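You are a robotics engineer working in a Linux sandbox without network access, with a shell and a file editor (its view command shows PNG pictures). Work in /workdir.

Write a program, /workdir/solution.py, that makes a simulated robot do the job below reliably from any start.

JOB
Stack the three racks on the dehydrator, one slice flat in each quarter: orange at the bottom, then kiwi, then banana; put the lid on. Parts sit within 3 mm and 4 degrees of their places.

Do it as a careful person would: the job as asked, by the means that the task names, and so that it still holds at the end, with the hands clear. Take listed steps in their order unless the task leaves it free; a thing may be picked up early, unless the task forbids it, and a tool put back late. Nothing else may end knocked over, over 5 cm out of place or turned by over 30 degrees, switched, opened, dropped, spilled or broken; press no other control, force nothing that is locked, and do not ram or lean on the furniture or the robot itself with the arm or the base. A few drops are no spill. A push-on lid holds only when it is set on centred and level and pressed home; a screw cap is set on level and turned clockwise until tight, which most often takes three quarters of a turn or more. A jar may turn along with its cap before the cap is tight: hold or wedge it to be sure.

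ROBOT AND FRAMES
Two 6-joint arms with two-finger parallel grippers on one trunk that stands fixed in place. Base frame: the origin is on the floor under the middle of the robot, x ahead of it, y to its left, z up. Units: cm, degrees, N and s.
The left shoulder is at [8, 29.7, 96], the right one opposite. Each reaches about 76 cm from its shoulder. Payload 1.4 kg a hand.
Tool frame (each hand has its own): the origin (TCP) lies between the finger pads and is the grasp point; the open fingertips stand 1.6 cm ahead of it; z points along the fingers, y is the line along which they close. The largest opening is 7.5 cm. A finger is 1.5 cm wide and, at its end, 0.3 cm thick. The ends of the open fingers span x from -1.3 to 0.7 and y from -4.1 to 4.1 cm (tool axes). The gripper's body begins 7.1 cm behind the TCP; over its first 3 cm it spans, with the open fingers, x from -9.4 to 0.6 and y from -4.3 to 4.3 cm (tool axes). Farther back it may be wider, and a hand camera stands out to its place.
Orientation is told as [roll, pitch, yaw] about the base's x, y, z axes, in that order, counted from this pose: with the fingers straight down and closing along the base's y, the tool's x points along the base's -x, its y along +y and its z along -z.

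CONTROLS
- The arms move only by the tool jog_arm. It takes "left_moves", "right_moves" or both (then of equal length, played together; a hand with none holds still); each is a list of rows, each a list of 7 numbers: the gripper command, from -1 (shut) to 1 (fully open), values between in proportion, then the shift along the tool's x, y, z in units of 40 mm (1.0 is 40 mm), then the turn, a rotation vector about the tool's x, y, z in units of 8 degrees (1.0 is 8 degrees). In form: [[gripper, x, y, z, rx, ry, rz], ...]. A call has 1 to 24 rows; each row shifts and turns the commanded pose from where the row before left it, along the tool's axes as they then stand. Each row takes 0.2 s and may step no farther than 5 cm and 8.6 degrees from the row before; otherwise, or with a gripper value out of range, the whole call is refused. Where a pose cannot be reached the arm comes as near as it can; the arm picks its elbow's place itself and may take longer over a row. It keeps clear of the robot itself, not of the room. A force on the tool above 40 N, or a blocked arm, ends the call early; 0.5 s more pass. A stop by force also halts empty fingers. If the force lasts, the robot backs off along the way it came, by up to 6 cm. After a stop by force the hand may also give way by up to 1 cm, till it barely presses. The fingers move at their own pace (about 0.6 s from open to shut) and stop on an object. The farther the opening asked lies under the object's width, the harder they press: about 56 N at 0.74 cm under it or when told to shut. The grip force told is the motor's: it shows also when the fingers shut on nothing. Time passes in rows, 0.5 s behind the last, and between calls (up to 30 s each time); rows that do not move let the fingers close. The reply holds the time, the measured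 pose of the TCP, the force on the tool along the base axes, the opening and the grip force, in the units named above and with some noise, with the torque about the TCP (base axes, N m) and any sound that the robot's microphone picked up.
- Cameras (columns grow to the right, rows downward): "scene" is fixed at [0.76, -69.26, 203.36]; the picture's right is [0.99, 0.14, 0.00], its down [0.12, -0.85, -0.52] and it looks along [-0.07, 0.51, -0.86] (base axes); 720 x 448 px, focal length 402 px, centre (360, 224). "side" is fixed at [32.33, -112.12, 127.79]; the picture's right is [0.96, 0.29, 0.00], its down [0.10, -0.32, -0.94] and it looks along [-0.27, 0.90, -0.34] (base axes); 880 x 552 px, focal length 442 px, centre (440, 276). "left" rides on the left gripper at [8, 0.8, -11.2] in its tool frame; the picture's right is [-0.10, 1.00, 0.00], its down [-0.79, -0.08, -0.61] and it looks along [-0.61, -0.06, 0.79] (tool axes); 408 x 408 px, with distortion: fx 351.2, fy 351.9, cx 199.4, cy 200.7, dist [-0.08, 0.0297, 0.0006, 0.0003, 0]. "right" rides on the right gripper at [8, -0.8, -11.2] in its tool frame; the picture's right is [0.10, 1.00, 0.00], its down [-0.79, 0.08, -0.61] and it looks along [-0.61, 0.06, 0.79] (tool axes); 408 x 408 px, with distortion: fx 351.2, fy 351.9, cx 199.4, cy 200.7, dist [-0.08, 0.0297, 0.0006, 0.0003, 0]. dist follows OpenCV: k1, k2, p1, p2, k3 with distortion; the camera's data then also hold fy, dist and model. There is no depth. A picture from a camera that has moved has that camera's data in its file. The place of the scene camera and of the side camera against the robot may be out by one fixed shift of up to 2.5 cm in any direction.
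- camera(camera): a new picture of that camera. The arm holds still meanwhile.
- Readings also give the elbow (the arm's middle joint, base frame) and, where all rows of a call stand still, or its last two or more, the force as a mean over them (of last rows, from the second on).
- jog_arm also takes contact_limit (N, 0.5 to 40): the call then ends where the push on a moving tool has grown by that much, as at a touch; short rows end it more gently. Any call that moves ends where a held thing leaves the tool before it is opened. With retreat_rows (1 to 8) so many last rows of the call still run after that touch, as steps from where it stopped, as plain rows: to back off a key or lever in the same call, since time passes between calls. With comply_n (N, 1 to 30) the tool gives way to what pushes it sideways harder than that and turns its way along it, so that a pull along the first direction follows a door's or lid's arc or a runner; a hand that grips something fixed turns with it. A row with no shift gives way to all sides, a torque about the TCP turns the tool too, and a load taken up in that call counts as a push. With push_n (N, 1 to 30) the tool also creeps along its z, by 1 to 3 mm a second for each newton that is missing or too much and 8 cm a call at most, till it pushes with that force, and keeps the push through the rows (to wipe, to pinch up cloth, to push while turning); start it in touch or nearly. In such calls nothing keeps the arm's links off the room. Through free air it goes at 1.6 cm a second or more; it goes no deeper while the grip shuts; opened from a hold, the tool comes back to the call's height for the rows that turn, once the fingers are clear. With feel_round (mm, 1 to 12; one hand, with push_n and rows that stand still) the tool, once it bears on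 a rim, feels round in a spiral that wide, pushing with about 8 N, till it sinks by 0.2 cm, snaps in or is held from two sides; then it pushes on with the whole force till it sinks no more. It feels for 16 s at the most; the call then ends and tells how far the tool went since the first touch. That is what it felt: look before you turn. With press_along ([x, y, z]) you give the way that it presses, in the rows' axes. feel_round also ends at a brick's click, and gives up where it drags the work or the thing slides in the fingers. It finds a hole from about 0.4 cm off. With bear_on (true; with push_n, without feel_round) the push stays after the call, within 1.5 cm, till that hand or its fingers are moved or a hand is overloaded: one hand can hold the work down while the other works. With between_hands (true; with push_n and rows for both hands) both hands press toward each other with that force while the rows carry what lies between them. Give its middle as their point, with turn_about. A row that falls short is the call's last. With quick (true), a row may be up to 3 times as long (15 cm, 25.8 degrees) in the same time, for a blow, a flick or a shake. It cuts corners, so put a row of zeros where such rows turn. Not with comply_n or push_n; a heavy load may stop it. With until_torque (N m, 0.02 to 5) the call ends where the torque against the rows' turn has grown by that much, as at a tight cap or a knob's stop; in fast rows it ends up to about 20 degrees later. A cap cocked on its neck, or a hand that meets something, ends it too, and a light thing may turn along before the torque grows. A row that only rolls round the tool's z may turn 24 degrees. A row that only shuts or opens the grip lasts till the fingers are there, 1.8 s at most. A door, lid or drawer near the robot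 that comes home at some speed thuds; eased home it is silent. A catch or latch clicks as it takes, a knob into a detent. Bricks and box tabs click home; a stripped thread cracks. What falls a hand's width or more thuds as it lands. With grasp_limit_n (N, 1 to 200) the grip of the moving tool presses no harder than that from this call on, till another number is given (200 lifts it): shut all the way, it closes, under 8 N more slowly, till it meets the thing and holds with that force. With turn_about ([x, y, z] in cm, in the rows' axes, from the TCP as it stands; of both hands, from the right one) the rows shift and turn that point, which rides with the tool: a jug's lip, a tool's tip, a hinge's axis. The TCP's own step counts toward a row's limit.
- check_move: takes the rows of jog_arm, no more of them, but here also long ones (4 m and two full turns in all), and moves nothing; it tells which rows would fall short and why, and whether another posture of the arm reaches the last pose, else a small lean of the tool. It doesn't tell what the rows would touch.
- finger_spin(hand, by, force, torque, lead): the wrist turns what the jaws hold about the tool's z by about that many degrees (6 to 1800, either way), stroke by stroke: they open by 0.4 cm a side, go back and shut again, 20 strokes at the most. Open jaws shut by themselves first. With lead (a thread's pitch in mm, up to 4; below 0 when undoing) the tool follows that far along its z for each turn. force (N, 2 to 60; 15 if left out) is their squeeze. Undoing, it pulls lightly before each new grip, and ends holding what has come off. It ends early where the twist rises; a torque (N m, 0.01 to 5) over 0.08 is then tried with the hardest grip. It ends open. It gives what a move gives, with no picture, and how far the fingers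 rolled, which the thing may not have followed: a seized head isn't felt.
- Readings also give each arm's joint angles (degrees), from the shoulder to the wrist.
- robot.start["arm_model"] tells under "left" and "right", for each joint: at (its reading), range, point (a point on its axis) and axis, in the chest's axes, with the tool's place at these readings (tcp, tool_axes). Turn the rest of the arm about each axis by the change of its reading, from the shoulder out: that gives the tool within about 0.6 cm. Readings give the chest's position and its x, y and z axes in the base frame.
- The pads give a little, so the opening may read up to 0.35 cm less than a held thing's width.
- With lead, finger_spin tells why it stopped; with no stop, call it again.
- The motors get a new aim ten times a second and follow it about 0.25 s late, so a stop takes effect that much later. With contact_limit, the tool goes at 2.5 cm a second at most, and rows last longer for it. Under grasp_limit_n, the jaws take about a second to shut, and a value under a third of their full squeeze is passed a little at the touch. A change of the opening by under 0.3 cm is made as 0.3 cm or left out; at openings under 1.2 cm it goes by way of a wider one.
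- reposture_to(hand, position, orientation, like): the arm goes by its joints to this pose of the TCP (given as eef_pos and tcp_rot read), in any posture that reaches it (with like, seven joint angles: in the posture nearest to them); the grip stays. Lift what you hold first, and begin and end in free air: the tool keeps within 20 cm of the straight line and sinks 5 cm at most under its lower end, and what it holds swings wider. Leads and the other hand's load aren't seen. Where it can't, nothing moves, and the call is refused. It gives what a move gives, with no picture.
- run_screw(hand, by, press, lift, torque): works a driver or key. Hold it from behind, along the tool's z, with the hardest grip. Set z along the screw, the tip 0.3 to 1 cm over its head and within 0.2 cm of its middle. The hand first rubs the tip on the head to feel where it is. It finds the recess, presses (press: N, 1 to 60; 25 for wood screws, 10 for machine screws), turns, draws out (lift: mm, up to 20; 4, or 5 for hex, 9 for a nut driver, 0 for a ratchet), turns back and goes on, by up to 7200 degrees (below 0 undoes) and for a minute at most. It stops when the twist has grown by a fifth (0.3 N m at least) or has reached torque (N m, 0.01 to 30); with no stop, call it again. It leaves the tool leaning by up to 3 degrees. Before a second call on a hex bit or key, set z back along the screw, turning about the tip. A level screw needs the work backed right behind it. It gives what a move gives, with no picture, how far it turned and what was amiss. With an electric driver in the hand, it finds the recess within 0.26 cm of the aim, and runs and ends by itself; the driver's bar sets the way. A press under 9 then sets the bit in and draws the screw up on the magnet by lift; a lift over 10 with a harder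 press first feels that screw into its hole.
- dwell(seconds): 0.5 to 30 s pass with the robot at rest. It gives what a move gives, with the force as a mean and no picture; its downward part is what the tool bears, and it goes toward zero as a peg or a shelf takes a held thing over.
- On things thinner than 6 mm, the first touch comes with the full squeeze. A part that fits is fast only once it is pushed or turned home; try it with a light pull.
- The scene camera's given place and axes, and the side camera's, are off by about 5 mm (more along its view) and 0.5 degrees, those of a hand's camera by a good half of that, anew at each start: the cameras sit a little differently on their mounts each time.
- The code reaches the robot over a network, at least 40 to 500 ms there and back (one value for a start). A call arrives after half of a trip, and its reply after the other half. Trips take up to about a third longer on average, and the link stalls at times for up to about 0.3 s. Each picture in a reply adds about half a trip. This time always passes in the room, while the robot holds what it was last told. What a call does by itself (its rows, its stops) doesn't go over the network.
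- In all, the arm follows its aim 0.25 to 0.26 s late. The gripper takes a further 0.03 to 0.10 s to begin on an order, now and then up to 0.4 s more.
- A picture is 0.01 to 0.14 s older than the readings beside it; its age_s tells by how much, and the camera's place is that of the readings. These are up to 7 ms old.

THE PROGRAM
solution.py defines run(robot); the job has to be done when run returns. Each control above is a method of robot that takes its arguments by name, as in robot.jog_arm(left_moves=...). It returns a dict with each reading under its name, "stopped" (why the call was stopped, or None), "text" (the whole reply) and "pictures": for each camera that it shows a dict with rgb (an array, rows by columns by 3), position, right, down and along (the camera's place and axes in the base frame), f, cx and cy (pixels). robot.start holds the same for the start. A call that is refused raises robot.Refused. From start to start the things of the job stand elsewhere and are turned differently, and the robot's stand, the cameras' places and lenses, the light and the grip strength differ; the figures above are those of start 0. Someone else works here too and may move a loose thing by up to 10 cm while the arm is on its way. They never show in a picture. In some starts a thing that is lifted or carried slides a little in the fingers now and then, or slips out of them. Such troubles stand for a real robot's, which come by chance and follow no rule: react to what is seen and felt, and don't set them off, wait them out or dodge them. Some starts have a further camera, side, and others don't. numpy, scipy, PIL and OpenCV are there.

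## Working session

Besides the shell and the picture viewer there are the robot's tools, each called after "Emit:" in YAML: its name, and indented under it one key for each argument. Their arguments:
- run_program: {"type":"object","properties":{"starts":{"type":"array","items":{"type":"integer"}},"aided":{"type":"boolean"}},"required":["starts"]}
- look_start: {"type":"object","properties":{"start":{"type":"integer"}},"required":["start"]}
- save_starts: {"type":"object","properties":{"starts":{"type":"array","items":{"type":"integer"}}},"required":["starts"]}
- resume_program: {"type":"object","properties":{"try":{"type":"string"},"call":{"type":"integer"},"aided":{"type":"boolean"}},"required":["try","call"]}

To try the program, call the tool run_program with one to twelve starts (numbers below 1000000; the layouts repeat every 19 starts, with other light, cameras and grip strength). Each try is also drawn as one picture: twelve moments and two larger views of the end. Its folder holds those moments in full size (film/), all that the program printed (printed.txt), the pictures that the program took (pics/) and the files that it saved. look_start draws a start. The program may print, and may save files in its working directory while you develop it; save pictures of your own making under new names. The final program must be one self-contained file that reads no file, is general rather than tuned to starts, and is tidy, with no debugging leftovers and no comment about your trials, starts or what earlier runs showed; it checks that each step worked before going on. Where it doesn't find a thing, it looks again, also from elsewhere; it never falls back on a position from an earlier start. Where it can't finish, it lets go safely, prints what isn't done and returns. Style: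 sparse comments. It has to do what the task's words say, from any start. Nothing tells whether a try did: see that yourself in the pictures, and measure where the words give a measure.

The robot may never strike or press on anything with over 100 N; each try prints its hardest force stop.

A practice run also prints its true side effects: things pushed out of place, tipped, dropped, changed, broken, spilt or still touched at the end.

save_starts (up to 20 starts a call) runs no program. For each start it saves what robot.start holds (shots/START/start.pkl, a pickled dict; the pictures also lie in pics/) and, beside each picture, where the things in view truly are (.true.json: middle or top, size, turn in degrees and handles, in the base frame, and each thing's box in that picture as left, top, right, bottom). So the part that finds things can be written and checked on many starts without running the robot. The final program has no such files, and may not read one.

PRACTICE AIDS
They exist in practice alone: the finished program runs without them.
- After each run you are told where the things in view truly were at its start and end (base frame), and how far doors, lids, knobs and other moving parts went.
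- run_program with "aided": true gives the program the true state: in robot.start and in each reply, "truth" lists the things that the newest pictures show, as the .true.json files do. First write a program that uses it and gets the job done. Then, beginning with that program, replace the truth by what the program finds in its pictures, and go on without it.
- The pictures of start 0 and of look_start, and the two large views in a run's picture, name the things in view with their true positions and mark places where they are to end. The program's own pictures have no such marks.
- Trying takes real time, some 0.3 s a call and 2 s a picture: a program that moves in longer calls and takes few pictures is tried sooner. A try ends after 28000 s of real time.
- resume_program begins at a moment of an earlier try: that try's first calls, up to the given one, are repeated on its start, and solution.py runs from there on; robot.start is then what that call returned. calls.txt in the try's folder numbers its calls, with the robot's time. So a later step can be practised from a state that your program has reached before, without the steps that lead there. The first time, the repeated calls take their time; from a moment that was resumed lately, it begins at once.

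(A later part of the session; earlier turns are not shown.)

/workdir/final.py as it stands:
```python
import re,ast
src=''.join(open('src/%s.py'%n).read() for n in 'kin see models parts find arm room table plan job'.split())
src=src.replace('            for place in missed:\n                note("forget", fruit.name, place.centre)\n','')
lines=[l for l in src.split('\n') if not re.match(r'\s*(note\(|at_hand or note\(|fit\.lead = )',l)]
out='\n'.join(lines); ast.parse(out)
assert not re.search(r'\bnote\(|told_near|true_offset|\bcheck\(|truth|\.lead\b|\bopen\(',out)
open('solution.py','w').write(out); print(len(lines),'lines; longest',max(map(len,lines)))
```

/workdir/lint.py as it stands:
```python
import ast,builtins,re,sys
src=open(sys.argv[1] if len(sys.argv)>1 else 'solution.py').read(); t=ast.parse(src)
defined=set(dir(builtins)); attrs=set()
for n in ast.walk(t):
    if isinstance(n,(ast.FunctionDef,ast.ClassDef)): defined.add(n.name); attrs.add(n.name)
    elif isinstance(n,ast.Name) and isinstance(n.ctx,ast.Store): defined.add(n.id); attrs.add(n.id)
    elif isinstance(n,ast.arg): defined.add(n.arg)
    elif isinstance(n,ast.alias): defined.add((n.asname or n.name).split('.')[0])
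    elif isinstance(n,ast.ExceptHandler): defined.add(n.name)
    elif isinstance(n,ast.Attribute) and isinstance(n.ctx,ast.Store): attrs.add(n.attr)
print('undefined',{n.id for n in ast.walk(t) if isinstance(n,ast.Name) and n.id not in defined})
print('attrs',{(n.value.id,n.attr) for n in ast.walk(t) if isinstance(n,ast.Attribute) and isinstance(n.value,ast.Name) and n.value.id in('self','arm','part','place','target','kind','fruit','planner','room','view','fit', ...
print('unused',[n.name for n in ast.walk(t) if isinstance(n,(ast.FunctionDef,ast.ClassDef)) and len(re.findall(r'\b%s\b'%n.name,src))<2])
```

```bash
cd /workdir && python3 final.py && python3 lint.py && sed -n 1,520p solution.py
```

```text
2264 lines; longest 138
undefined set()
attrs {('kind', 'astype')}
unused []
import collections
import copy
import functools
import itertools
import math

import cv2
import numpy as np
from scipy import ndimage, optimize
from scipy.spatial.transform import Rotation

UP = np.array([0.0, 0.0, 1.0])
FINGERS_DOWN = np.diag([-1.0, 1.0, -1.0])


# ---------------------------------------------------------------- geometry

def rot(vector):
    return cv2.Rodrigues(np.asarray(vector, float).reshape(3, 1))[0]


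def rotvec(matrix):
    return Rotation.from_matrix(matrix).as_rotvec()


def turn(degrees):
    return rot(UP * math.radians(degrees))


def pose(rotation=None, position=(0, 0, 0)):
    out = np.eye(4)
    if rotation is not None:
        out[:3, :3] = rotation
    out[:3, 3] = position
    return out


def inv(frame):
    return pose(frame[:3, :3].T, -frame[:3, :3].T @ frame[:3, 3])


def apply(frame, points):
    return np.asarray(points, float) @ frame[:3, :3].T + frame[:3, 3]


def shifted(frame, by):
    return pose(frame[:3, :3], frame[:3, 3] + np.asarray(by, float))


def wrap(angle, period=360.0):
    return (angle + period / 2) % period - period / 2


def heading(vector):
    return math.degrees(math.atan2(vector[1], vector[0]))


def apart(a, b):
    return math.hypot(a[0] - b[0], a[1] - b[1])


def tilt(frame):
    return math.degrees(math.acos(min(frame[2, 2], 1.0)))


def levelled(frame):
    return pose(turn(heading(frame[:3, 0])), frame[:3, 3])


def on_ray(eye, point, height):
    """Where the ray from an eye through a point has that height."""
    return eye + (point - eye) * (height - eye[2]) / (point[2] - eye[2])


def tool_pose(position, yaw, lean):
    """Fingers leaning from straight down toward the heading `yaw`, closing level."""
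    return pose(turn(yaw) @ rot([0, -math.radians(lean), 0]) @ FINGERS_DOWN, position)


def between(a, b, share):
    spin = rotvec(a[:3, :3].T @ b[:3, :3])
    return pose(a[:3, :3] @ rot(spin * share), a[:3, 3] + share * (b[:3, 3] - a[:3, 3]))


def distance(a, b):
    """Centimetres and degrees between two poses."""
    angle = np.linalg.norm(rotvec(a[:3, :3].T @ b[:3, :3]))
    return float(np.linalg.norm(a[:3, 3] - b[:3, 3])), math.degrees(angle)


class Kinematics:
    """Closed-form model of one arm: a swivel, three parallel joints and a two-axis wrist."""

    JOINTS = [0, 1, 3, 4, 5, 6]

    def __init__(self, model, chest):
        def column(name):
            return np.array([model[name][j] for j in self.JOINTS], float)

        self.at, self.range = column("at"), column("range")
        self.points = apply(chest, column("point"))
        axes = column("axis") @ chest[:3, :3].T
        self.axes = axes / np.linalg.norm(axes, axis=1, keepdims=True)
        tool = Rotation.from_matrix(np.array(model["tool_axes"]).T).as_matrix()
        self.home = chest @ pose(tool, model["tcp"])
        self.foot = self.points[0]
        self.wrist = apply(inv(self.home), self._wrist_centre())
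        self.shoulder_out = np.linalg.norm((self.points[1] - self.foot)[:2])
        self.upper, self.fore = np.linalg.norm(np.diff(self.points[1:4], axis=0), axis=1)
        self.link = np.linalg.norm(self._wrist_centre() - self.points[3])
        self.signs = np.sign([self.axes[0][2], 1, 1, 1, 1, 1])
        self.zero = self._angles(self.home)[0]
        for j in range(1, 6):
            nudged = self._angles(self.forward(self.at + np.eye(6)[j]))[0]
            self.signs[j] = np.sign(wrap(nudged[j] - self.zero[j]))

    def _wrist_centre(self):
        return self.points[4] + self.axes[4] * ((self.points[5] - self.points[4]) @ self.axes[4])

    def frames(self, joints):
        out, frame = [], np.eye(4)
        for point, axis, angle in zip(self.points, self.axes, np.radians(joints - self.at)):
            spin = rot(axis * angle)
            frame = frame @ pose(spin, point - spin @ point)
            out.append(frame)
        return out

    def forward(self, joints):
        return self.frames(joints)[-1] @ self.home

    def _angles(self, tool):
        centre = apply(tool, self.wrist)
        swivel = heading(centre - self.foot)
        local = turn(-swivel) @ tool[:3, :3]
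        along = local[:, 2]
        side = math.asin(np.clip(along[1], -1, 1))
        pitch = math.atan2(along[0], -along[2])
        radial = np.array([math.cos(pitch), 0, math.sin(pitch)])
        roll = math.atan2(radial @ local[:, 1], -radial @ local[:, 0])
        out = np.linalg.norm((centre - self.foot)[:2]) - self.shoulder_out - self.link * math.sin(pitch)
        up = centre[2] - self.points[1][2] + self.link * math.cos(pitch)
        span = math.hypot(out, up)
        cosine = (span ** 2 - self.upper ** 2 - self.fore ** 2) / (2 * self.upper * self.fore)
        bend = math.acos(np.clip(cosine, -1, 1))
        lift = math.atan2(up, out) + math.atan2(self.fore * math.sin(bend), self.upper + self.fore * math.cos(bend))
        angles = [swivel, *np.degrees([lift, bend, pitch - lift + bend, side, roll])]
        return np.array(angles), self.upper + self.fore - span

    def inverse(self, tool):
        """Joint readings for a pose, and the centimetres of reach left over."""
        angles, slack = self._angles(tool)
        return self.at + self.signs * wrap(angles - self.zero), slack

    def unstretched(self, tool):
        """A pose drawn in by what the arm is too short for it."""
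        return shifted(tool, turn(heading(tool[:3, 3] - self.foot))[:, 0] * min(self.inverse(tool)[1] - 0.05, 0))

    def margin(self, tool):
        """How far a pose lies inside the workspace, in centimetres or fifths of degrees."""
        joints, slack = self.inverse(tool)
        room = np.minimum(joints - self.range[:, 0], self.range[:, 1] - joints).min()
        return min(slack, room / 5)


# ---------------------------------------------------------------- pictures

EDGE, LINE, BORDER = 0, 1, 2


def smooth(image, spread):
    return cv2.GaussianBlur(image.astype(np.float32), (0, 0), spread, borderType=cv2.BORDER_CONSTANT)


def correlate(image, kernel):
    return cv2.filter2D(image, -1, kernel.astype(np.float32), borderType=cv2.BORDER_CONSTANT)


def level_grid(steps):
    return np.stack(np.broadcast_arrays(steps[:, None], steps, 0.0), axis=-1)


class View:
    """A picture with its lens, the camera's pose in the room and the pixels that show the room."""

    def __init__(self, picture, frame, cast=1):
        self.rgb = np.asarray(picture["rgb"], np.float32) / cast
        self.gray = self.rgb.mean(axis=2)
        self.focal = np.array([picture["f"], picture.get("fy", picture["f"])], float)
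        self.centre = np.array([picture["cx"], picture["cy"]], float)
        self.dist = np.array(picture.get("dist", np.zeros(5)), float)
        self.frame = frame
        self.free = np.zeros(self.gray.shape, np.uint8)
        self.free[2:-2, 2:-2] = 1

    def pixels(self, points):
        """Pixels of points given in the camera's axes."""
        flat = np.clip(points[..., :2] / np.maximum(points[..., 2:], 0.1), -3, 3)
        x, y = flat[..., 0], flat[..., 1]
        k1, k2, p1, p2, k3 = self.dist
        r2 = x * x + y * y
        gain = 1 + r2 * (k1 + r2 * (k2 + r2 * k3))
        bent = np.stack([x * gain + 2 * p1 * x * y + p2 * (r2 + 2 * x * x),
                         y * gain + p1 * (r2 + 2 * y * y) + 2 * p2 * x * y], axis=-1)
        return bent * self.focal + self.centre

    def sample(self, image, pixels):
        grid = pixels.reshape(len(pixels), -1, 2).astype(np.float32)
        mode = cv2.INTER_NEAREST if image.dtype == np.uint8 else cv2.INTER_LINEAR
        out = cv2.remap(image, grid[..., 0], grid[..., 1], mode)
        return out.reshape(pixels.shape[:-1] + image.shape[2:])

    def tinted(self, channels):
        """The same view of a picture that was worked out from this one."""
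        view = copy.copy(self)
        view.rgb = (np.atleast_3d(channels) * np.ones(3)).astype(np.float32)
        return view

    def shows(self, points):
        return bool(self.sample(self.free, self.pixels(apply(inv(self.frame), points))[None]).all())

    def colours(self, points):
        """The colours of those points of the room that are in view."""
        spots = self.pixels(apply(inv(self.frame), points))[None]
        return self.sample(self.rgb, spots)[self.sample(self.free, spots) > 0]

    def darkness(self, points, least=-0.3, most=0.3):
        """For each trial, how much darker its first set of points is than the sets beside it."""
        spots = self.pixels(points)
        shown, gray = self.sample(self.free, spots).all(axis=1), self.sample(self.gray, spots)
        return (np.clip((gray[:, 1:].mean(axis=1) - gray[:, 0]) / (gray.mean(axis=1) + 10), least, most) * shown).sum(axis=1)

    def grain(self, local, steps, spread):
        """A grid on a part's face, and the fine changes of brightness over it."""
        grid = level_grid(steps)
        spots = self.pixels(apply(local, grid))
        logs, shown = np.log(self.sample(self.gray, spots) + 10), self.sample(self.free, spots)
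        return grid, np.clip(logs - smooth(logs * shown, spread) / (smooth(shown, spread) + 1e-3), -0.3, 0.3) * shown

    def hide(self, points, margin=3):
        """Masks the convex hull of points given in the camera's axes."""
        hull = cv2.convexHull(np.round(self.pixels(points)).astype(np.int32))
        self.free = self.free.copy()
        cv2.fillConvexPoly(self.free, hull, 0)
        cv2.polylines(self.free, [hull], True, 0, 2 * margin + 1)

    def hide_slice(self, fruit, frame):
        rims = [circle(fruit.radius + 0.15, z) for z in (0, -fruit.origin)]
        self.hide(apply(inv(self.frame) @ frame, np.vstack(rims)))


def marks(points, across, kind=EDGE, width=0.0, along=None):
    """Rows of point, direction across (to the brighter side), direction along, kind and width."""
    points = np.atleast_2d(points)
    across = np.broadcast_to(across, points.shape)
    along = np.cross(UP, across) if along is None else np.broadcast_to(along, points.shape)
    return np.column_stack([points, across, along, np.full(len(points), kind), np.full(len(points), width)])


def fourfold(rows):
    spins = [turn(90 * k).T for k in range(4)]
    return np.vstack([np.column_stack([rows[:, :3] @ s, rows[:, 3:6] @ s, rows[:, 6:9] @ s, rows[:, 9:]])
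                      for s in spins])


def square_marks(half, z, outward, kind=EDGE, span=None, count=14):
    span = half - 0.5 if span is None else span
    points = [[half, y, z] for y in np.linspace(-span, span, count)]
    return fourfold(marks(points, [outward, 0.0, 0.0], kind))


def square_grid(steps, z=0.0):
    return np.array([[x, y, z] for x in steps for y in steps])


def circle(radius, z, count=24):
    angles = np.arange(count) * 2 * math.pi / count
    return np.column_stack([radius * np.cos(angles), radius * np.sin(angles), np.full(count, z)])


def trace(view, local, rows, reach, limit=None):
    """Searches across each mark. Gives the normals, the pixels found, their contrast and what was in view."""
    points = rows[:, :3]
    here = view.pixels(apply(local, points))
    along = view.pixels(apply(local, points + 0.1 * rows[:, 6:9])) - here
    along /= np.linalg.norm(along, axis=1, keepdims=True) + 1e-9
    normal = along[:, ::-1] * [1, -1]
    scale = 10 * np.sum(normal * (view.pixels(apply(local, points + 0.1 * rows[:, 3:6])) - here), axis=1)
    normal *= np.where(scale < 0, -1, 1)[:, None]
    scale = np.abs(scale)
    kind = rows[:, 9]
    gap = np.where(kind == LINE, np.maximum(rows[:, 10] * scale, 1.8), 1.25)
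    steps = np.arange(-reach - 0.5, reach + 0.6, 0.5)
    offsets = steps[None, :, None] + gap[:, None, None] * np.array([-0.8, -0.35, 0, 0.35, 0.8])
    spots = here[:, None, None] + offsets[..., None] * normal[:, None, None]
    shown = view.sample(view.free, spots).all(axis=2)
    taps = sum(view.sample(view.rgb, spots + t * along[:, None, None]) for t in (-0.8, 0, 0.8)) / 3
    before, middle, after = taps[:, :, 0], taps[:, :, 1:-1].mean(axis=2), taps[:, :, -1]
    step = (after - before).mean(axis=2)
    dip = (after + before - 2 * middle).mean(axis=2) / 2
    change = np.sqrt(((after - before) ** 2).mean(axis=2))
    level = (after + before).mean(axis=(1, 2)) / 2 + 15
    answer = np.choose(kind.astype(int)[:, None], [step, dip, change]) / level[:, None]
    peaks = np.zeros_like(shown)
    peaks[:, 1:-1] = (answer[:, 1:-1] >= answer[:, :-2]) & (answer[:, 1:-1] > answer[:, 2:])
    if limit is not None:
        peaks &= np.abs(steps) <= np.maximum(limit * scale, 1)[:, None]
    merit = np.where(peaks & shown, answer * np.exp(-0.4 * (steps / reach) ** 2), 0)
    best = np.clip(merit.argmax(axis=1), 1, len(steps) - 2)
    left, top, right = (answer[np.arange(len(rows)), best + k] for k in (-1, 0, 1))
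    offset = steps[best] + 0.25 * np.clip((right - left) / np.maximum(2 * top - left - right, 1e-6), -1, 1)
    contrast = np.where(merit.max(axis=1) > 0, top, 0)
    visible = shown[:, len(steps) // 2] & ((kind != LINE) | (rows[:, 10] * scale > 0.9))
    return normal, here + offset[:, None] * normal, contrast * visible, visible


def nudge(frame, twist):
    return frame @ pose(rot(twist[3:]), twist[:3])


def twist_between(a, b):
    step = inv(a) @ b
    return np.concatenate([step[:3, 3], rotvec(step[:3, :3])])


class Fit:
    """The pose of a thing in a camera's axes, refined on the marks of its model."""

    def __init__(self, view, local, slack_cm=2.0, slack_deg=4.0):
        self.view, self.local, self.guess = view, local, local
        self.prior = np.diag(np.concatenate([np.full(3, slack_cm), np.radians(slack_deg) * np.ones(3)]) ** -2.0)
        self.info = np.zeros((6, 6))
        self.share, self.count = 0.0, 0

    @property
    def eye(self):
        return inv(self.local)[:3, 3]

    @property
    def frame(self):
        return self.view.frame @ self.local

    def turned(self, degrees):
        """The same fit, told for the part turned about its upright."""
        spin = np.kron(np.eye(2), turn(degrees))
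        self.local, self.info = self.local @ pose(turn(degrees)), spin.T @ self.info @ spin
        return self

    def turned_toward(self, yaw, period):
        spin = yaw - heading(self.frame[:3, 0])
        return self.turned(spin - wrap(spin, period))

    def refine(self, rows, reach, limit=None, faint=0.06, uneven=0.0):
        """Searches `reach` pixels and `limit` cm round each mark; the part may differ from its model by `uneven` cm."""
        if not len(rows):
            self.share, self.count = 0.0, 0
            return self
        normal, found, contrast, visible = trace(self.view, self.local, rows, reach, limit)
        keep = contrast > faint
        points, normal, found = rows[keep, :3], normal[keep], found[keep]
        trust = np.minimum(contrast[keep] / (2.5 * faint), 1.0)

        def misfit(local):
            return np.sum(normal * (self.view.pixels(apply(local, points)) - found), axis=1)

        uneven *= self.view.focal[0] / np.linalg.norm(self.eye)
        for spread in np.geomspace(max(reach / 2, 0.6, uneven), max(reach / 6, 0.5, uneven), 5):
            error = misfit(self.local)
            slope = np.column_stack([(misfit(nudge(self.local, d)) - error) / 1e-4 for d in np.eye(6) * 1e-4])
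            weight = trust / (1 + (error / spread) ** 2) ** 2
            weight *= min(1.0, 60 / max(weight.sum(), 1)) / spread ** 2
            self.info = slope.T @ (slope * weight[:, None])
            pull = slope.T @ (weight * error) + self.prior @ twist_between(self.guess, self.local)
            self.local = nudge(self.local, -np.linalg.solve(self.info + self.prior, pull))
        self.count = int(np.sum(np.abs(misfit(self.local)) < math.hypot(0.9, uneven)))
        self.share = self.count / max(int(visible.sum()), 1)
        return self


# ---------------------------------------------------------------- the hand as its camera sees it

FINGER_BACK = np.array([[0.65, 0, 1.6], [-0.42, 0, 1.6], [-3.8, 0, -3.26]])
FINGER_FRONT = np.array([[0.65, 0.3, 1.6], [0.65, 0.74, -0.95], [0.65, 2.1, -4.1]])


def finger(points, gap, side):
    return (np.asarray(points, float) + [0, gap / 2, 0]) * [1, side, 1]


def finger_marks(gap):
    rows = []
    for side in (-1, 1):
        for outline, outward in ((FINGER_BACK, -side), (FINGER_FRONT, side)):
            corners = finger(outline, gap, side)
            for a, b in zip(corners, corners[1:]):
                rows.append(marks(np.linspace(a, b, 10)[1:-1], [0.0, outward, 0.0], EDGE, along=b - a))
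        rows.append(marks(finger([[0.65, y, 1.6] for y in (0.1, 0.15, 0.2)], gap, side), UP, EDGE, along=[0, 1, 0]))
    return np.vstack(rows)


def hide_hand(view, mount, gap, margin=3):
    to_camera = inv(mount)
    for side in (-1, 1):
        tip = [*FINGER_BACK, *FINGER_FRONT[:2]]
        root = [FINGER_BACK[2], [-6, 0, -6.3], *FINGER_FRONT[1:], [0.65, 3.1, -6.3]]
        for part in (tip, root):
            view.hide(apply(to_camera, finger(part, gap, side)), margin)
    view.hide(apply(to_camera, [[0.65, y, z] for y in (-8, 0, 8) for z in (-6.0, -9.0)]), margin)


def find_mount(pictures, mount, gap):
    """The camera's true place on the hand, from the outline of the fingers."""
    brightest = np.max([picture["rgb"] for picture in pictures], axis=0)
    view = View({**pictures[0], "rgb": brightest}, mount)
    view.rgb = np.minimum(view.rgb, 1.1 * np.percentile(view.gray[:140], 50))
    fit = Fit(view, inv(mount), 0.6, 0.3)
    for reach in (32, 20, 10, 5, 2.5):
        fit.refine(finger_marks(gap), reach)
    return inv(fit.local), fit.share


# ---------------------------------------------------------------- the parts and how each is measured

HALF = 9.0


def block(half_x, half_y, top, x=0.0, y=0.0, radius=0.0, floor=False):
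    """An upright solid with a rounded rectangle for its outline. The fingertips may come close to a floor."""
    return [x, y, half_x, half_y, radius, top, floor]


def fence(half_x, half_y, thickness, top):
    t = thickness / 2
    return [solid for s in (-1, 1) for solid in (block(t, half_y, top, x=s * (half_x - t)),
                                                  block(half_x, t, top, y=s * (half_y - t)))]


def hue(rgb):
    logs = np.log(rgb + 0.01)
    return logs[..., :2] - logs[..., 1:]


def tone(rgb):
    rgb = np.maximum(rgb, 0)
    return np.concatenate([hue(rgb), 0.5 * np.log(rgb[..., 1:2] + 0.01)], axis=-1)


def in_sight(points, eye, walls=None, post=None):
    """Which floor points neither a square wall (half, height) nor a central post (radius, height) hides."""
    flat = points[:, :2]
    run = (eye[:2] - flat) / max(eye[2], 0.1)
    seen = np.ones(len(points), bool)
    if walls:
        seen &= np.abs(flat + run * walls[1]).max(axis=1) < walls[0]
    if post:
        for height in np.linspace(0, post[1], 9):
            seen &= np.linalg.norm(flat + run * height, axis=1) > post[0]
    return seen


class Base:
    """Its origin is the middle of the dark plate."""

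    name, origin, top, period, pattern = "dehydrator", 7.33, 1.17, 90, 8.8
    solids = [block(HALF, HALF, 0, floor=True), *fence(HALF, HALF, 0.4, top)]

    @staticmethod
    def shade(x, y):
        return np.where(np.maximum(abs(x), abs(y)) < 7.5, 0.3, 1.0)

    @staticmethod
    def marks(eye, rings, outline=False):
        rows = [marks(circle(1.4 + 0.762 * k, 0, 12 + 3 * k), circle(1, 0, 12 + 3 * k), LINE, 0.37) for k in range(rings)]
        rows = np.vstack(rows + outline * [square_marks(7.5, 0, 1)])
        return rows[in_sight(rows, eye, walls=(8.55, 1.17))]

    @staticmethod
    def lock(view, local):
        """Moves a pose on to the middle of the rings, and to the distance that their size tells."""
        grid, grain = view.grain(local, np.arange(-80, 81) * 0.1, 4)
        best = -math.inf, local
        for scale in np.geomspace(0.62, 1.6, 25):
            out = np.linalg.norm(grid[28:-28, 28:-28], axis=-1) / scale
            score = correlate(grain, -np.cos(2 * math.pi * (out - 1.4) / 0.762) * (abs(out - 2.16) < 1.14)) / scale ** 2
            if score.max() > best[0]:
                best = score.max(), pose(local[:3, :3], apply(local, grid.reshape(-1, 3)[score.argmax()]) / scale)
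        return best[1]

    @classmethod
    def measure(cls, view, guess):
        fit = Fit(view, cls.lock(view, inv(view.frame) @ guess), 3, 6)
        for count in (2, 3, 4, 6, 8):
            fit.refine(cls.marks(fit.eye, count), 5, limit=0.3)
        edge = np.array([square_marks(half, 0, 1, span=7)[:, :3] for half in (7.3, 7.7)])
        yaws = np.arange(-15, 15.1, 0.5)
        yaw = yaws[view.darkness(np.array([apply(fit.local @ pose(turn(yaw)), edge) for yaw in yaws])).argmax()]
        fit = Fit(view, fit.local @ pose(turn(yaw)), 3, 6)
        for reach in (4, 2, 1.5):
            fit.refine(cls.marks(fit.eye, 8, outline=True), reach, limit=0.3)
        return fit if fit.share > 0.7 and fit.count > 80 else None

    @staticmethod
    def cast(fit):
        """The colour of white in this picture, judged by the slate-grey plate."""
        plate = np.vstack([circle(radius, 0, 30) for radius in np.arange(0.5, 7, 0.15)])
        colour = fit.view.colours(apply(fit.frame, plate)).mean(axis=0) / [0.975, 1, 1.067]
        return (colour / colour[1]).astype(np.float32)


class Rack:
    """Its origin is the middle of the top of the floor."""

    name, origin, top, period, pattern = "rack", 0.4, 3.6, 90, 6.8
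    post, pitch = (1.3, 2.65), 0.7
    width, spare, ease, bite, squeeze, hold = 2.6, 2.9, 0.6, 1.3, 30, 0.6
    quarters = square_grid([-4.38, 4.38])
    lattice = square_grid(np.arange(-10.5, 11) * pitch)
    solids = [block(HALF, HALF, 0, floor=True), *fence(HALF, HALF, 0.4, top), *fence(HALF, HALF, 0.9, 0.6),
              block(HALF, 0.13, 0.4), block(0.13, HALF, 0.4), block(0, 0, post[1], radius=post[0])]

    @staticmethod
```

```bash
cd /workdir && sed -n 521,1040p solution.py
```

```text
    def shade(x, y):
        return np.where((np.hypot(x, y) < 1.5) | (np.minimum(abs(x), abs(y)) < 0.25), 0.6, 1.0)

    @classmethod
    def holes(cls, eye):
        points = cls.lattice
        seen = in_sight(points, eye, walls=(7.8, 0.7), post=(1.6, 3.0))
        run = (eye[:2] - points[:, :2]) / max(eye[2], 0.1)
        for height in (0, 0.25, 0.5):
            seen &= np.abs(points[:, :2] + run * height).min(axis=1) > 0.33
        return points[seen]

    @staticmethod
    def marks(holes):
        return np.vstack([marks(holes, across, LINE, 0.33) for across in np.eye(3)[:2]])

    @classmethod
    def lock(cls, view, local):
        """Moves a pose on to the lattice of holes where that shows best; its origin then lies in that patch."""
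        grid, grain = view.grain(local, np.arange(-56, 57) * cls.pitch / 4, 2)
        best = -1, local
        for yaw in range(-9, 10, 3):
            angles = np.moveaxis(grid @ turn(yaw), -1, 0)[:2] * 2 * math.pi / cls.pitch
            waves = np.array([smooth(grain * np.cos(a), 7) + 1j * smooth(grain * np.sin(a), 7) for a in angles])
            strength = abs(waves).min(axis=0)
            i, j = np.unravel_index(strength.argmax(), strength.shape)
            if strength[i, j] > best[0]:
                crossing = np.angle(waves[:, i, j]) + 2 * math.pi * np.round(angles[:, i, j] / (2 * math.pi))
                best = strength[i, j], local @ pose(turn(yaw)) @ pose(None, [*crossing * cls.pitch / (2 * math.pi), 0])
        return best

    @classmethod
    def centred(cls, view, local, expected):
        """Shifts a pose by whole holes to where the ribs, the hub and the frame show best."""
        shifts = square_grid(np.arange(-11, 12) * cls.pitch)

        def contrast(dark, beside, *bounds):
            return view.darkness(apply(local, shifts[:, None, None] + np.stack([dark, *beside])), *bounds)

        ribs = fourfold(marks([[k * cls.pitch, 0, 0.2] for k in range(3, 12)], [0.0, 1.0, 0.0]))
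        score = contrast(ribs[:, :3], [ribs[:, :3] * [1, 1, 0] + side * cls.pitch * ribs[:, 3:6] for side in (-1, 1)])
        ring = circle(1, 0, 36)
        ring[:, 2] = np.where(ring @ inv(local)[:3, 3] < cls.post[0], cls.post[1], 0)
        score += contrast(ring, [ring * [radius, radius, 1] for radius in (1.45, 1.6, 1.75, 1.9)])
        edge = square_marks(8.1, 0.6, 1, span=7, count=41)
        score += contrast(edge[:, :3] - edge[:, 3:6] / 4, [edge[:, :3] + edge[:, 3:6] / 4]) / 4
        # Shadows can pass for ribs, but not for the crisp edges of the frame and the hub.
        score = 0.4 * score + contrast(ring * [1.22, 1.22, 1], [ring * [1.38, 1.38, 1]], 0, 0.2)
        score += contrast(edge[::2, :3] - 0.08 * edge[::2, 3:6], [edge[::2, :3] + 0.08 * edge[::2, 3:6]], -0.2, 0.2)
        score += 1.5 * (np.linalg.norm((shifts - apply(inv(local), expected))[:, :2], axis=1) < 0.3)
        return score.max(), local @ pose(None, shifts[score.argmax()])

    @classmethod
    def measure(cls, view, guess):
        strength, local = cls.lock(view, inv(view.frame) @ guess)
        if strength < 0.008:
            return None
        fit = Fit(view, local, 1, 4)
        for radius in (1.8, 2.6, 3.6, 5, 7):
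            fit.refine(cls.marks(cls.lattice[np.linalg.norm(cls.lattice, axis=1) < radius]), 5, limit=0.3)
        likeness, local = cls.centred(view, fit.local, apply(inv(view.frame), guess[:3, 3]))
        fit = Fit(view, local, 1, 4)
        for reach in (4, 3, 2):
            fit.refine(cls.marks(cls.holes(fit.eye)), reach, limit=0.3)
        return fit if likeness > 7.5 and fit.share > 0.6 and fit.count > 60 else None


class Lid:
    """Its origin is the middle of the top of the plate."""

    name, origin, top, period, pattern = "lid", 1.45, 0.0, 30, 7.5
    post, inner, outer = (1.46, 2.4), 3.18, 6.65
    width, spare, ease, bite, squeeze, hold = 2.92, 2.6, 0.6, 1.5, 30, 0.8
    solids = [block(HALF, HALF, 0, floor=True), block(0, 0, post[1], radius=post[0])]

    @classmethod
    def shade(cls, x, y):
        out = np.hypot(x, y)
        aside = out * np.radians(abs(wrap(np.degrees(np.arctan2(y, x)), 30)))
        return np.select([out < 1.5, (out > cls.inner) & (out < cls.outer) & (aside < 0.16)], [0.7, 0.5], 1.0)

    @classmethod
    def marks(cls, eye):
        rows = []
        for out in circle(1, 0, 12):
            rows.append(marks(np.outer(np.linspace(cls.inner + 0.4, cls.outer - 0.4, 6), out), np.cross(UP, out), LINE, 0.3))
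            rows += [marks(out * cls.inner, -out, EDGE), marks(out * cls.outer, out, EDGE)]
        rows = np.vstack(rows)
        return rows[in_sight(rows, eye, post=(1.9, 2.6))]

    @classmethod
    def measure(cls, view, guess):
        fit = Fit(view, inv(view.frame) @ guess, 1.5, 4)
        for reach in (14, 8, 5, 3, 2):
            fit.refine(cls.marks(fit.eye), reach, limit=0.9, faint=0.08)
        if fit.share < 0.7 or fit.count < 30:
            return None

        def outline(degrees):
            bands = np.array([square_marks(half, 0, 1, span=8, count=33)[:, :3] for half in (8.5, 10.2)])
            spots = view.pixels(apply(fit.local @ pose(turn(degrees)), bands))
            inside, outside = tone(view.sample(view.rgb, spots) / 255)
            steps = (outside - inside)[view.sample(view.free, spots).all(axis=0)]
            return np.linalg.norm(steps.sum(axis=0)) / (len(steps) + 10)

        return fit.turned(max((0, 30, -30), key=lambda degrees: outline(degrees) * (1 if degrees else 1.5)))


class Tray:
    """Its origin lies on the table under its middle."""

    name, origin, floor, top = "tray", 0.0, 0.5, 1.3
    half = np.array([15.6, 11.1])
    solids = [block(*half, floor, floor=True), *fence(*half, 0.7, top)]

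    @staticmethod
    def colour(rgb):
        red, green = np.moveaxis(hue(rgb), -1, 0)
        return (red < -0.09) & (green < -0.05)

    @classmethod
    def marks(cls, eye):
        """The outline: the foot of the walls that face the eye and the top of the others."""
        rows = square_marks(1, 0, -1, span=0.8, count=25)
        rows[:, :2] *= cls.half
        rows[:, 2] = np.where(np.sum((eye - rows[:, :3]) * rows[:, 3:6], axis=1) < 0, 0.3, cls.top)
        return rows

    @classmethod
    def measure(cls, view, guess):
        view = view.tinted(100 - 60 * hue(smooth(view.rgb, 0.7) / 255 + 0.03).sum(axis=2))

        def fitted(slack, limit, reaches):
            fit = Fit(view, inv(view.frame) @ guess, [slack, slack, 0.01], [0.02, 0.02, slack])
            for reach in reaches:
                fit.refine(cls.marks(fit.eye), reach, limit=limit, uneven=0.08)
            return fit

        fit = fitted(0.3, 1.2, (18, 9, 4))
        if fit.share < 0.8:
            wide = fitted(1.5, 3.0, (70, 40, 18, 9, 4))
            fit = wide if wide.share > fit.share + 0.1 and wide.count >= 16 else fit
        return fit if fit.share > 0.5 and fit.count >= 8 else None


class Fruit:
    """A kind of slice. Its origin is the middle of the upper face."""

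    spare = 1.1

    def __init__(self, name, radius, thickness, ease, hue, leeway, flesh=None):
        self.name, self.radius, self.origin, self.flesh = name, radius, thickness, flesh
        self.width, self.ease, self.hold = 2 * radius, ease, 0.5 - thickness
        self.hue, self.leeway = np.array(hue), np.array(leeway)
        self.solids = [block(0, 0, 0, radius=radius)]

    def marks(self, eye, gap):
        """The edge of the flesh inside the peel, or else the outline of the whole slice."""
        out = circle(1, 0, 48)
        rim = out * [1, gap / self.width, 1]
        if self.flesh:
            return marks(self.flesh[0] * rim, -out)
        return marks(self.radius * rim - np.outer(out @ eye > self.radius, (self.origin - 0.1) * UP), -out, BORDER)

    def measure(self, view, guess, gap=None):
        """With a gap, the slice is held: squashed along its y, and free to swing about it."""
        if self.flesh:
            view = view.tinted(np.maximum(view.rgb @ np.float32(self.flesh[1]), 0))
        else:
            view = view.tinted(100 + tone(smooth(view.rgb, 0.7) / 255 + 0.06) * np.float32([100, 100, 25]))
        faint = 0.03 if gap or self.flesh else 0.015

        def fitted(rise, sway):
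            fit = Fit(view, inv(view.frame) @ guess, [1, 1, rise], [*sway, 0.5])
            for reach, limit in ((14, 0.7), (8, 0.4), (5, 0.25), (4, 0.2)):
                fit.refine(self.marks(fit.eye, gap or self.width), reach, limit=limit, faint=faint, uneven=0.03 * self.radius)
            return fit

        fit = fitted(0.4, (0.5, 4 if gap else 0.5))
        if 0.3 < fit.share < 0.75 and np.linalg.norm(fit.eye) < 30:
            tipped = fitted(1.0, (15, 15))
            fit = tipped if tipped.share > max(fit.share + 0.15, 0.8) and tipped.count >= 30 else fit
        return fit if fit.share > 0.65 and fit.count >= 16 else None


ORANGE = Fruit("orange", 2.75, 1.1, 0.07, (0.27, 0.55), (0.18, 0.25), flesh=(2.585, (0, 1, 0)))
KIWI = Fruit("kiwi", 2.3, 1.1, -0.03, (-0.22, 0.85), (0.15, 0.42), flesh=(2.18, (-0.6, 1.6, -0.8)))
BANANA = Fruit("banana", 1.65, 1.3, 0.05, (0.03, 0.18), (0.12, 0.2))
FRUITS = (ORANGE, KIWI, BANANA)


# ---------------------------------------------------------------- searching a picture

CELL = 0.25


def detail(gray, known):
    """Log brightness without the finest grain and the slow shading."""
    logs = np.log(gray + 0.03) * known
    fine, broad = (smooth(logs, cm / CELL) / (smooth(known, cm / CELL) + 1e-3) for cm in (0.28, 1.5))
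    return ((fine - broad) * known).astype(np.float32)


class Overhead:
    """A picture redrawn from above, on the level square round a point."""

    def __init__(self, view, centre, half):
        count = 2 * round(half / CELL)
        self.corner = np.asarray(centre, float) - np.array([1, 1, 0]) * (count - 1) * CELL / 2
        steps = (np.arange(2 * count) - 0.5) * CELL / 2
        points = self.corner + level_grid(steps)
        pixels = view.pixels(apply(inv(view.frame), points))
        rays = view.frame[:3, 3] - points
        shown = view.sample(view.free, pixels) * (rays[..., 2] > 0.2 * np.linalg.norm(rays, axis=-1))

        def halve(image):
            return cv2.resize(image.astype(np.float32), (count, count), interpolation=cv2.INTER_AREA)

        self.rgb = halve(view.sample(view.rgb, pixels)) / 255
        self.known = (halve(shown) > 0.9).astype(np.float32)

    def peaks(self, score, least, apart):
        tops = (score > least) & (score == ndimage.maximum_filter(score, 2 * round(apart / CELL) + 1))
        cells = sorted(map(tuple, np.argwhere(tops)), key=lambda cell: -score[cell])
        return [(cell, self.corner + np.array([*cell, 0]) * CELL) for cell in cells]


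@functools.lru_cache(maxsize=None)
def templates(kind):
    steps = np.arange(-48, 49) * CELL
    grid = level_grid((steps[:, None] + np.array([-1, 0, 1]) * CELL / 3).ravel())
    yaws, shapes, areas = np.arange(0, kind.period, kind.period / 18 if kind.period > 30 else 2.5), [], []
    for yaw in yaws:
        x, y, _ = np.moveaxis(grid @ turn(yaw), -1, 0)
        gray, area = (cv2.resize(image.astype(np.float32), (97, 97), interpolation=cv2.INTER_AREA)
                      for image in (kind.shade(x, y), np.maximum(abs(x), abs(y)) < kind.pattern))
        shapes.append(detail(gray, area))
        areas.append(area)
    return yaws, shapes, np.mean(areas, axis=0), np.mean(np.square(shapes), axis=0)


def spot(kind, view, centre, half, least=0.3):
    """Rough poses of the parts of one kind within `half` of a point at their height, the likeliest first."""
    above = Overhead(view, centre, half + HALF)
    yaws, shapes, area, power = templates(kind)
    image = detail(above.rgb.mean(axis=2), above.known)
    matches = np.array([correlate(image, shape) for shape in shapes])
    shown = correlate(above.known, power) / power.sum()
    energy = correlate(image ** 2 + 4e-4 * above.known, area)
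    score = matches.max(axis=0) / np.sqrt(np.maximum(energy * power.sum(), 1e-3)) * (shown > 0.4)
    return [(score[cell], pose(turn(yaws[matches[:, cell[0], cell[1]].argmax()]), point))
            for cell, point in above.peaks(score, least, 6) if np.abs(point - centre).max() <= half]


def spot_slices(fruit, view, centre, half):
    """Rough middles of discs of a fruit's size and colour that stand out all round, the likeliest first."""
    above = Overhead(view, centre, half + 4)
    steps = np.arange(-16, 17) * CELL
    out, bearing = np.hypot(steps[:, None], steps), np.degrees(np.arctan2(steps, steps[:, None]))

    def mean(mask):
        share = correlate(above.known, mask / mask.sum())
        return correlate(above.rgb * above.known[..., None], mask / mask.sum()) / (share[..., None] + 1e-4), share

    inside, shown = mean(out < 0.9 * fruit.radius)
    face, steps_out = tone(inside), []
    for sector in range(0, 360, 45):
        wedge = abs(wrap(bearing - sector)) < 22.5
        (near, _), (far, share) = (mean(wedge & (abs(out - fruit.radius - by) < 0.3)) for by in (-0.5, 0.4))
        step = np.linalg.norm(tone(far) - face, axis=-1) - np.linalg.norm(tone(near) - face, axis=-1)
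        steps_out.append(np.where(share > 0.5, 0.5 * np.tanh(2 * step), 0.02))
    off = np.linalg.norm((face[..., :2] - fruit.hue) / fruit.leeway, axis=-1)
    score = np.sort(steps_out, axis=0)[1:6].mean(axis=0) * np.clip(1.5 - off, 0, 1) * (shown > 0.7)
    return [(score[cell], pose(None, point)) for cell, point in above.peaks(score, 0.08, fruit.radius)
            if np.abs(point - centre).max() <= half]


def spot_tray(views, centre, half):
    """The rough pose in which the tray covers most of the blue round a point on the table, or None."""
    blue = known = 0
    for view in views:
        above = Overhead(view, centre + 0.9 * UP, half)
        blue, known = blue + Tray.colour(above.rgb) * above.known, known + above.known
    votes = (blue - 0.3 * known) / np.maximum(known, 1) * CELL ** 2
    grid, yaws = level_grid(np.arange(-78, 79) * CELL), np.arange(0, 180, 2)
    areas = np.array([correlate(votes, (abs(grid @ turn(yaw))[..., :2] < Tray.half).all(axis=2)) for yaw in yaws])
    for cell, point in above.peaks(areas.max(axis=0), 60, 6):
        return pose(turn(yaws[areas[:, cell[0], cell[1]].argmax()]), point - 0.9 * UP)
    return None


# ---------------------------------------------------------------- the arms

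class Trouble(Exception):
    """A step did not work out."""


def reading(reply, hand):
    spin = Rotation.from_euler("xyz", reply[f"{hand}_tcp_rot"], degrees=True).as_matrix()
    return pose(spin @ FINGERS_DOWN, reply[f"{hand}_eef_pos"])


def camera_frame(picture):
    axes = np.array([picture["right"], picture["down"], picture["along"]]).T
    return pose(Rotation.from_matrix(axes).as_matrix(), picture["position"])


class Arm:
    """Moves one hand in true poses; `errors` holds what its readings are out by (joints, foot, tool)."""

    OPEN, UNLIMITED, TOUCH, SLACK = 7.5, 200, 9, 0.09
    SPREAD = np.concatenate([np.radians([1.5, 1.5, 1.5, 3, 3, 3]), [0.7] * 3, np.radians([0.7] * 3),
                             [0.4] * 3, np.radians([1.5] * 3)])

    def __init__(self, robot, hand):
        start = robot.start
        self.robot, self.hand = robot, hand
        self.kin = Kinematics(start["arm_model"][hand], pose(np.array(start["chest axes"]).T, start["chest position"]))
        self.errors = np.zeros(18)
        self.swivel = self.kin.inverse(reading(start, hand))[0][0]
        self.take_in(start)
        self.aim = self.read
        self.lag = np.zeros(6)
        self.opening = self.OPEN
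        self.cast = np.ones(3, np.float32)
        self.held = None
        self.mount = inv(self.read) @ camera_frame(start["pictures"][hand])

    def take_in(self, reply):
        """Keeps the readings; the first joint trails its motor by its slack, whichever way that last turned."""
        read, foot = reading(reply, self.hand), pose(None, self.kin.foot)
        motor = self.kin.inverse(read)[0][0]
        self.swivel = np.clip(self.swivel, motor - self.SLACK, motor + self.SLACK)
        trail = pose(rot(self.kin.axes[0] * math.radians(self.swivel - motor)))
        self.reply, self.read = reply, foot @ trail @ inv(foot) @ read

    @property
    def gap(self):
        return self.reply[f"{self.hand}_finger_gap"]

    @property
    def force(self):
        return np.linalg.norm(self.reply[f"{self.hand}_ft_force"])

    @property
    def tool(self):
        return self.locate(self.read)[0]

    @property
    def load(self):
        return apply(self.held[1], shell(self.held[0].kind)) if self.held else np.zeros((0, 3))

    def locate(self, read):
        """The true pose for a reading, and the frames of the links."""
        joints = self.kin.inverse(read)[0]
        foot = pose(None, self.kin.foot)
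        root = nudge(foot, self.errors[6:12]) @ inv(foot)
        links = [root @ frame for frame in self.kin.frames(joints + np.degrees(self.errors[:6]))]
        tool = links[-1] @ inv(self.kin.frames(joints)[-1]) @ read
        return nudge(tool, self.errors[12:]), links

    def sway(self, read, frame):
        """The true pose for a reading, and how each error moves a frame that rides on the hand."""
        tool, links = self.locate(read)
        frame = tool @ frame

        def about(centre, axis):
            return [*np.cross(axis, frame[:3, 3] - centre), *axis]

        columns = [about(apply(link, point), link[:3, :3] @ axis)
                   for link, point, axis in zip(links, self.kin.points, self.kin.axes)]
        for centre, axes in ((self.kin.foot, np.eye(3)), (tool[:3, 3], tool[:3, :3].T)):
            columns += [[*axis, 0, 0, 0] for axis in axes] + [about(centre, axis) for axis in axes]
        return frame, np.kron(np.eye(2), frame[:3, :3].T) @ np.array(columns).T

    def reading_for(self, tool, rounds=3):
        read = tool
        for _ in range(rounds):
            read = read @ inv(self.locate(read)[0]) @ tool
        return read

    def margin(self, tool):
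        return self.kin.margin(self.reading_for(tool, 1))

    def send(self, aims, **options):
        """Commands a list of poses, one to a row. Gives the reason if the robot stopped early."""
        for first in range(0, len(aims), 24):
            path = [self.aim, *aims[first:first + 24]]
            steps = [twist_between(a, b) for a, b in zip(path, path[1:])]
            rows = [[2 * self.opening / self.OPEN - 1, *(step[:3] / 4).tolist(), *(np.degrees(step[3:]) / 8).tolist()]
                    for step in steps]
            try:
                self.take_in(self.robot.jog_arm(**{f"{self.hand}_moves": rows}, **options))
            except self.robot.Refused as refusal:
                raise Trouble(f"a move of the {self.hand} arm was refused") from refusal
            self.aim = path[-1]
            if self.reply["stopped"]:
                passed = [between(a, b, share) for a, b in zip(path, path[1:]) for share in np.linspace(0, 1, 21)]
                self.aim = min(passed, key=lambda aim: np.dot(distance(aim, self.read), (1, 0.1)))
                return self.reply["stopped"]
            if "out of reach" in self.reply["text"]:
                self.aim = self.read
                return "out of reach"
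        return None

    def move(self, *goals, step=3.0, rest=0, **options):
        """Goes along straight lines through true poses."""
        aims, last = [], self.aim
        for goal in goals:
            aim = nudge(self.reading_for(goal), self.lag)
            far, angle = distance(last, aim)
            count = max(1, math.ceil(far / step), math.ceil(angle / min(2.4 * step, 7)))
            aims += [self.kin.unstretched(between(last, aim, (k + 1) / count)) for k in range(count)]
            last = aims[-1]
        return self.send(aims + [last] * rest, **options)

    def rise(self, by):
        """Goes up, and back along the fingers as far as the arm's reach calls for."""
        tools = [shifted(self.tool, by * UP - back * self.tool[:3, 2]) for back in np.linspace(0, by, 4)]
        self.move(next((tool for tool in tools if self.margin(tool) > 0), tools[-1]))

    def creep(self, goal, step=1.5):
        """Goes to a pose next to things, and backs off if the hand comes to bear on one."""
        start = self.tool
        for limit in (8, 14, 22):
            stopped = self.move(goal, step=step, rest=1, contact_limit=limit)
            if self.force > self.TOUCH and (self.send([self.aim] * 3) or self.force > self.TOUCH):
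                self.lag = np.zeros(6)
                self.move(start)
                raise Trouble(f"the {self.hand} hand met something")
            if not stopped:
                return
        raise Trouble(f"the {self.hand} arm was stopped")

    def reach(self, goal, within, step=1.5):
        """Goes to a pose and takes up what friction and sag leave between the command and the reading."""
        self.creep(goal, step)
        for attempt in range(5):
            miss = twist_between(self.tool, goal)
            if max(np.linalg.norm(miss[:3]), 10 * np.linalg.norm(miss[3:])) < within * (1 + attempt / 6):
                break
            self.lag = np.clip(self.lag + 0.7 * miss, -np.repeat([1.5, 0.06], 3), np.repeat([1.5, 0.06], 3))
            self.creep(goal)
        if distance(self.tool, goal)[0] > within + 0.6:
            raise Trouble(f"the {self.hand} hand fell short")

    def haul(self, shift):
        """Moves the hand against a steady resistance, then takes the strain off."""
        start, easy, length = self.tool, self.lag, np.linalg.norm(shift)
        for _ in range(60):
            moved = (self.tool - start)[:3, 3]
            done = moved @ shift / length
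            if done > length - 0.3 or self.force > 22 or moved[2] > 0.6:
                break
            # The soft arm rides up as it pulls, so it pulls on only while it is low.
            goal = shifted(start, shift * min(done + np.clip(0.6 - 2 * moved[2], 0, 0.6), length) / length)
            if self.send([nudge(self.aim, 0.8 * twist_between(self.tool, goal))] * 2):
                break
        self.lag = easy
        self.move(shifted(start, (self.tool - start)[:3, 3] * [1, 1, 0]), step=0.5, rest=1)

    def grip(self, opening, force=None):
        self.opening = min(opening, self.OPEN)
        self.send([self.aim] * (2 if force else 1), **({"grasp_limit_n": force} if force else {}))
        return self.gap

    def pinch(self, opening):
        """Closes to an opening and then by the least step that the jaws make, so that they never stall on soft food."""
        before = self.grip(opening, self.UNLIMITED)
        for less in (0.21, 0.25):
            if self.grip(before - less) < before - 0.1:
                break

    def holds(self):
        """Whether the jaws bear on the part that was taken; a light grip needs several readings to tell."""
        if not self.held or self.gap > self.held[0].kind.width + 0.25:
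            return False
        evidence = 0.0
        for _ in range(8):
            evidence += self.reply[f"{self.hand}_grasp_force"] - 0.22
            if abs(evidence) > 0.6:
                break
            self.send([self.aim])
        return evidence > 0

    def shoot(self):
        return self.robot.camera(camera=self.hand)["pictures"][self.hand], self.read, self.gap

    def view(self, picture, read, gap):
        view = View(picture, self.locate(read)[0] @ self.mount, self.cast)
        view.arm, view.read = self, read
        hide_hand(view, self.mount, gap)
        return view

    def look(self):
        return self.view(*self.shoot())


# ---------------------------------------------------------------- calibration from what the hands see

class Place:
    """Where a part rests, level, until it is moved. `height` is that of its origin over the table."""

    def __init__(self, kind, frame, height=None):
        self.kind, self.height = kind, height or kind.origin
        self.sighting = self.in_rack = None
        self.fixes = 0
        self.put(frame)

    def put(self, frame):
        self.frame = levelled(frame)

    def fix(self, point):
        """Takes in a measurement of where it lies in its rack."""
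        agrees = self.fixes and self.in_rack is not None and apart(point, self.in_rack) < 0.3
        self.in_rack, self.fixes = (point + self.in_rack) / 2 if agrees else point, self.fixes + 1

    @property
    def centre(self):
        return self.frame[:3, 3]
```

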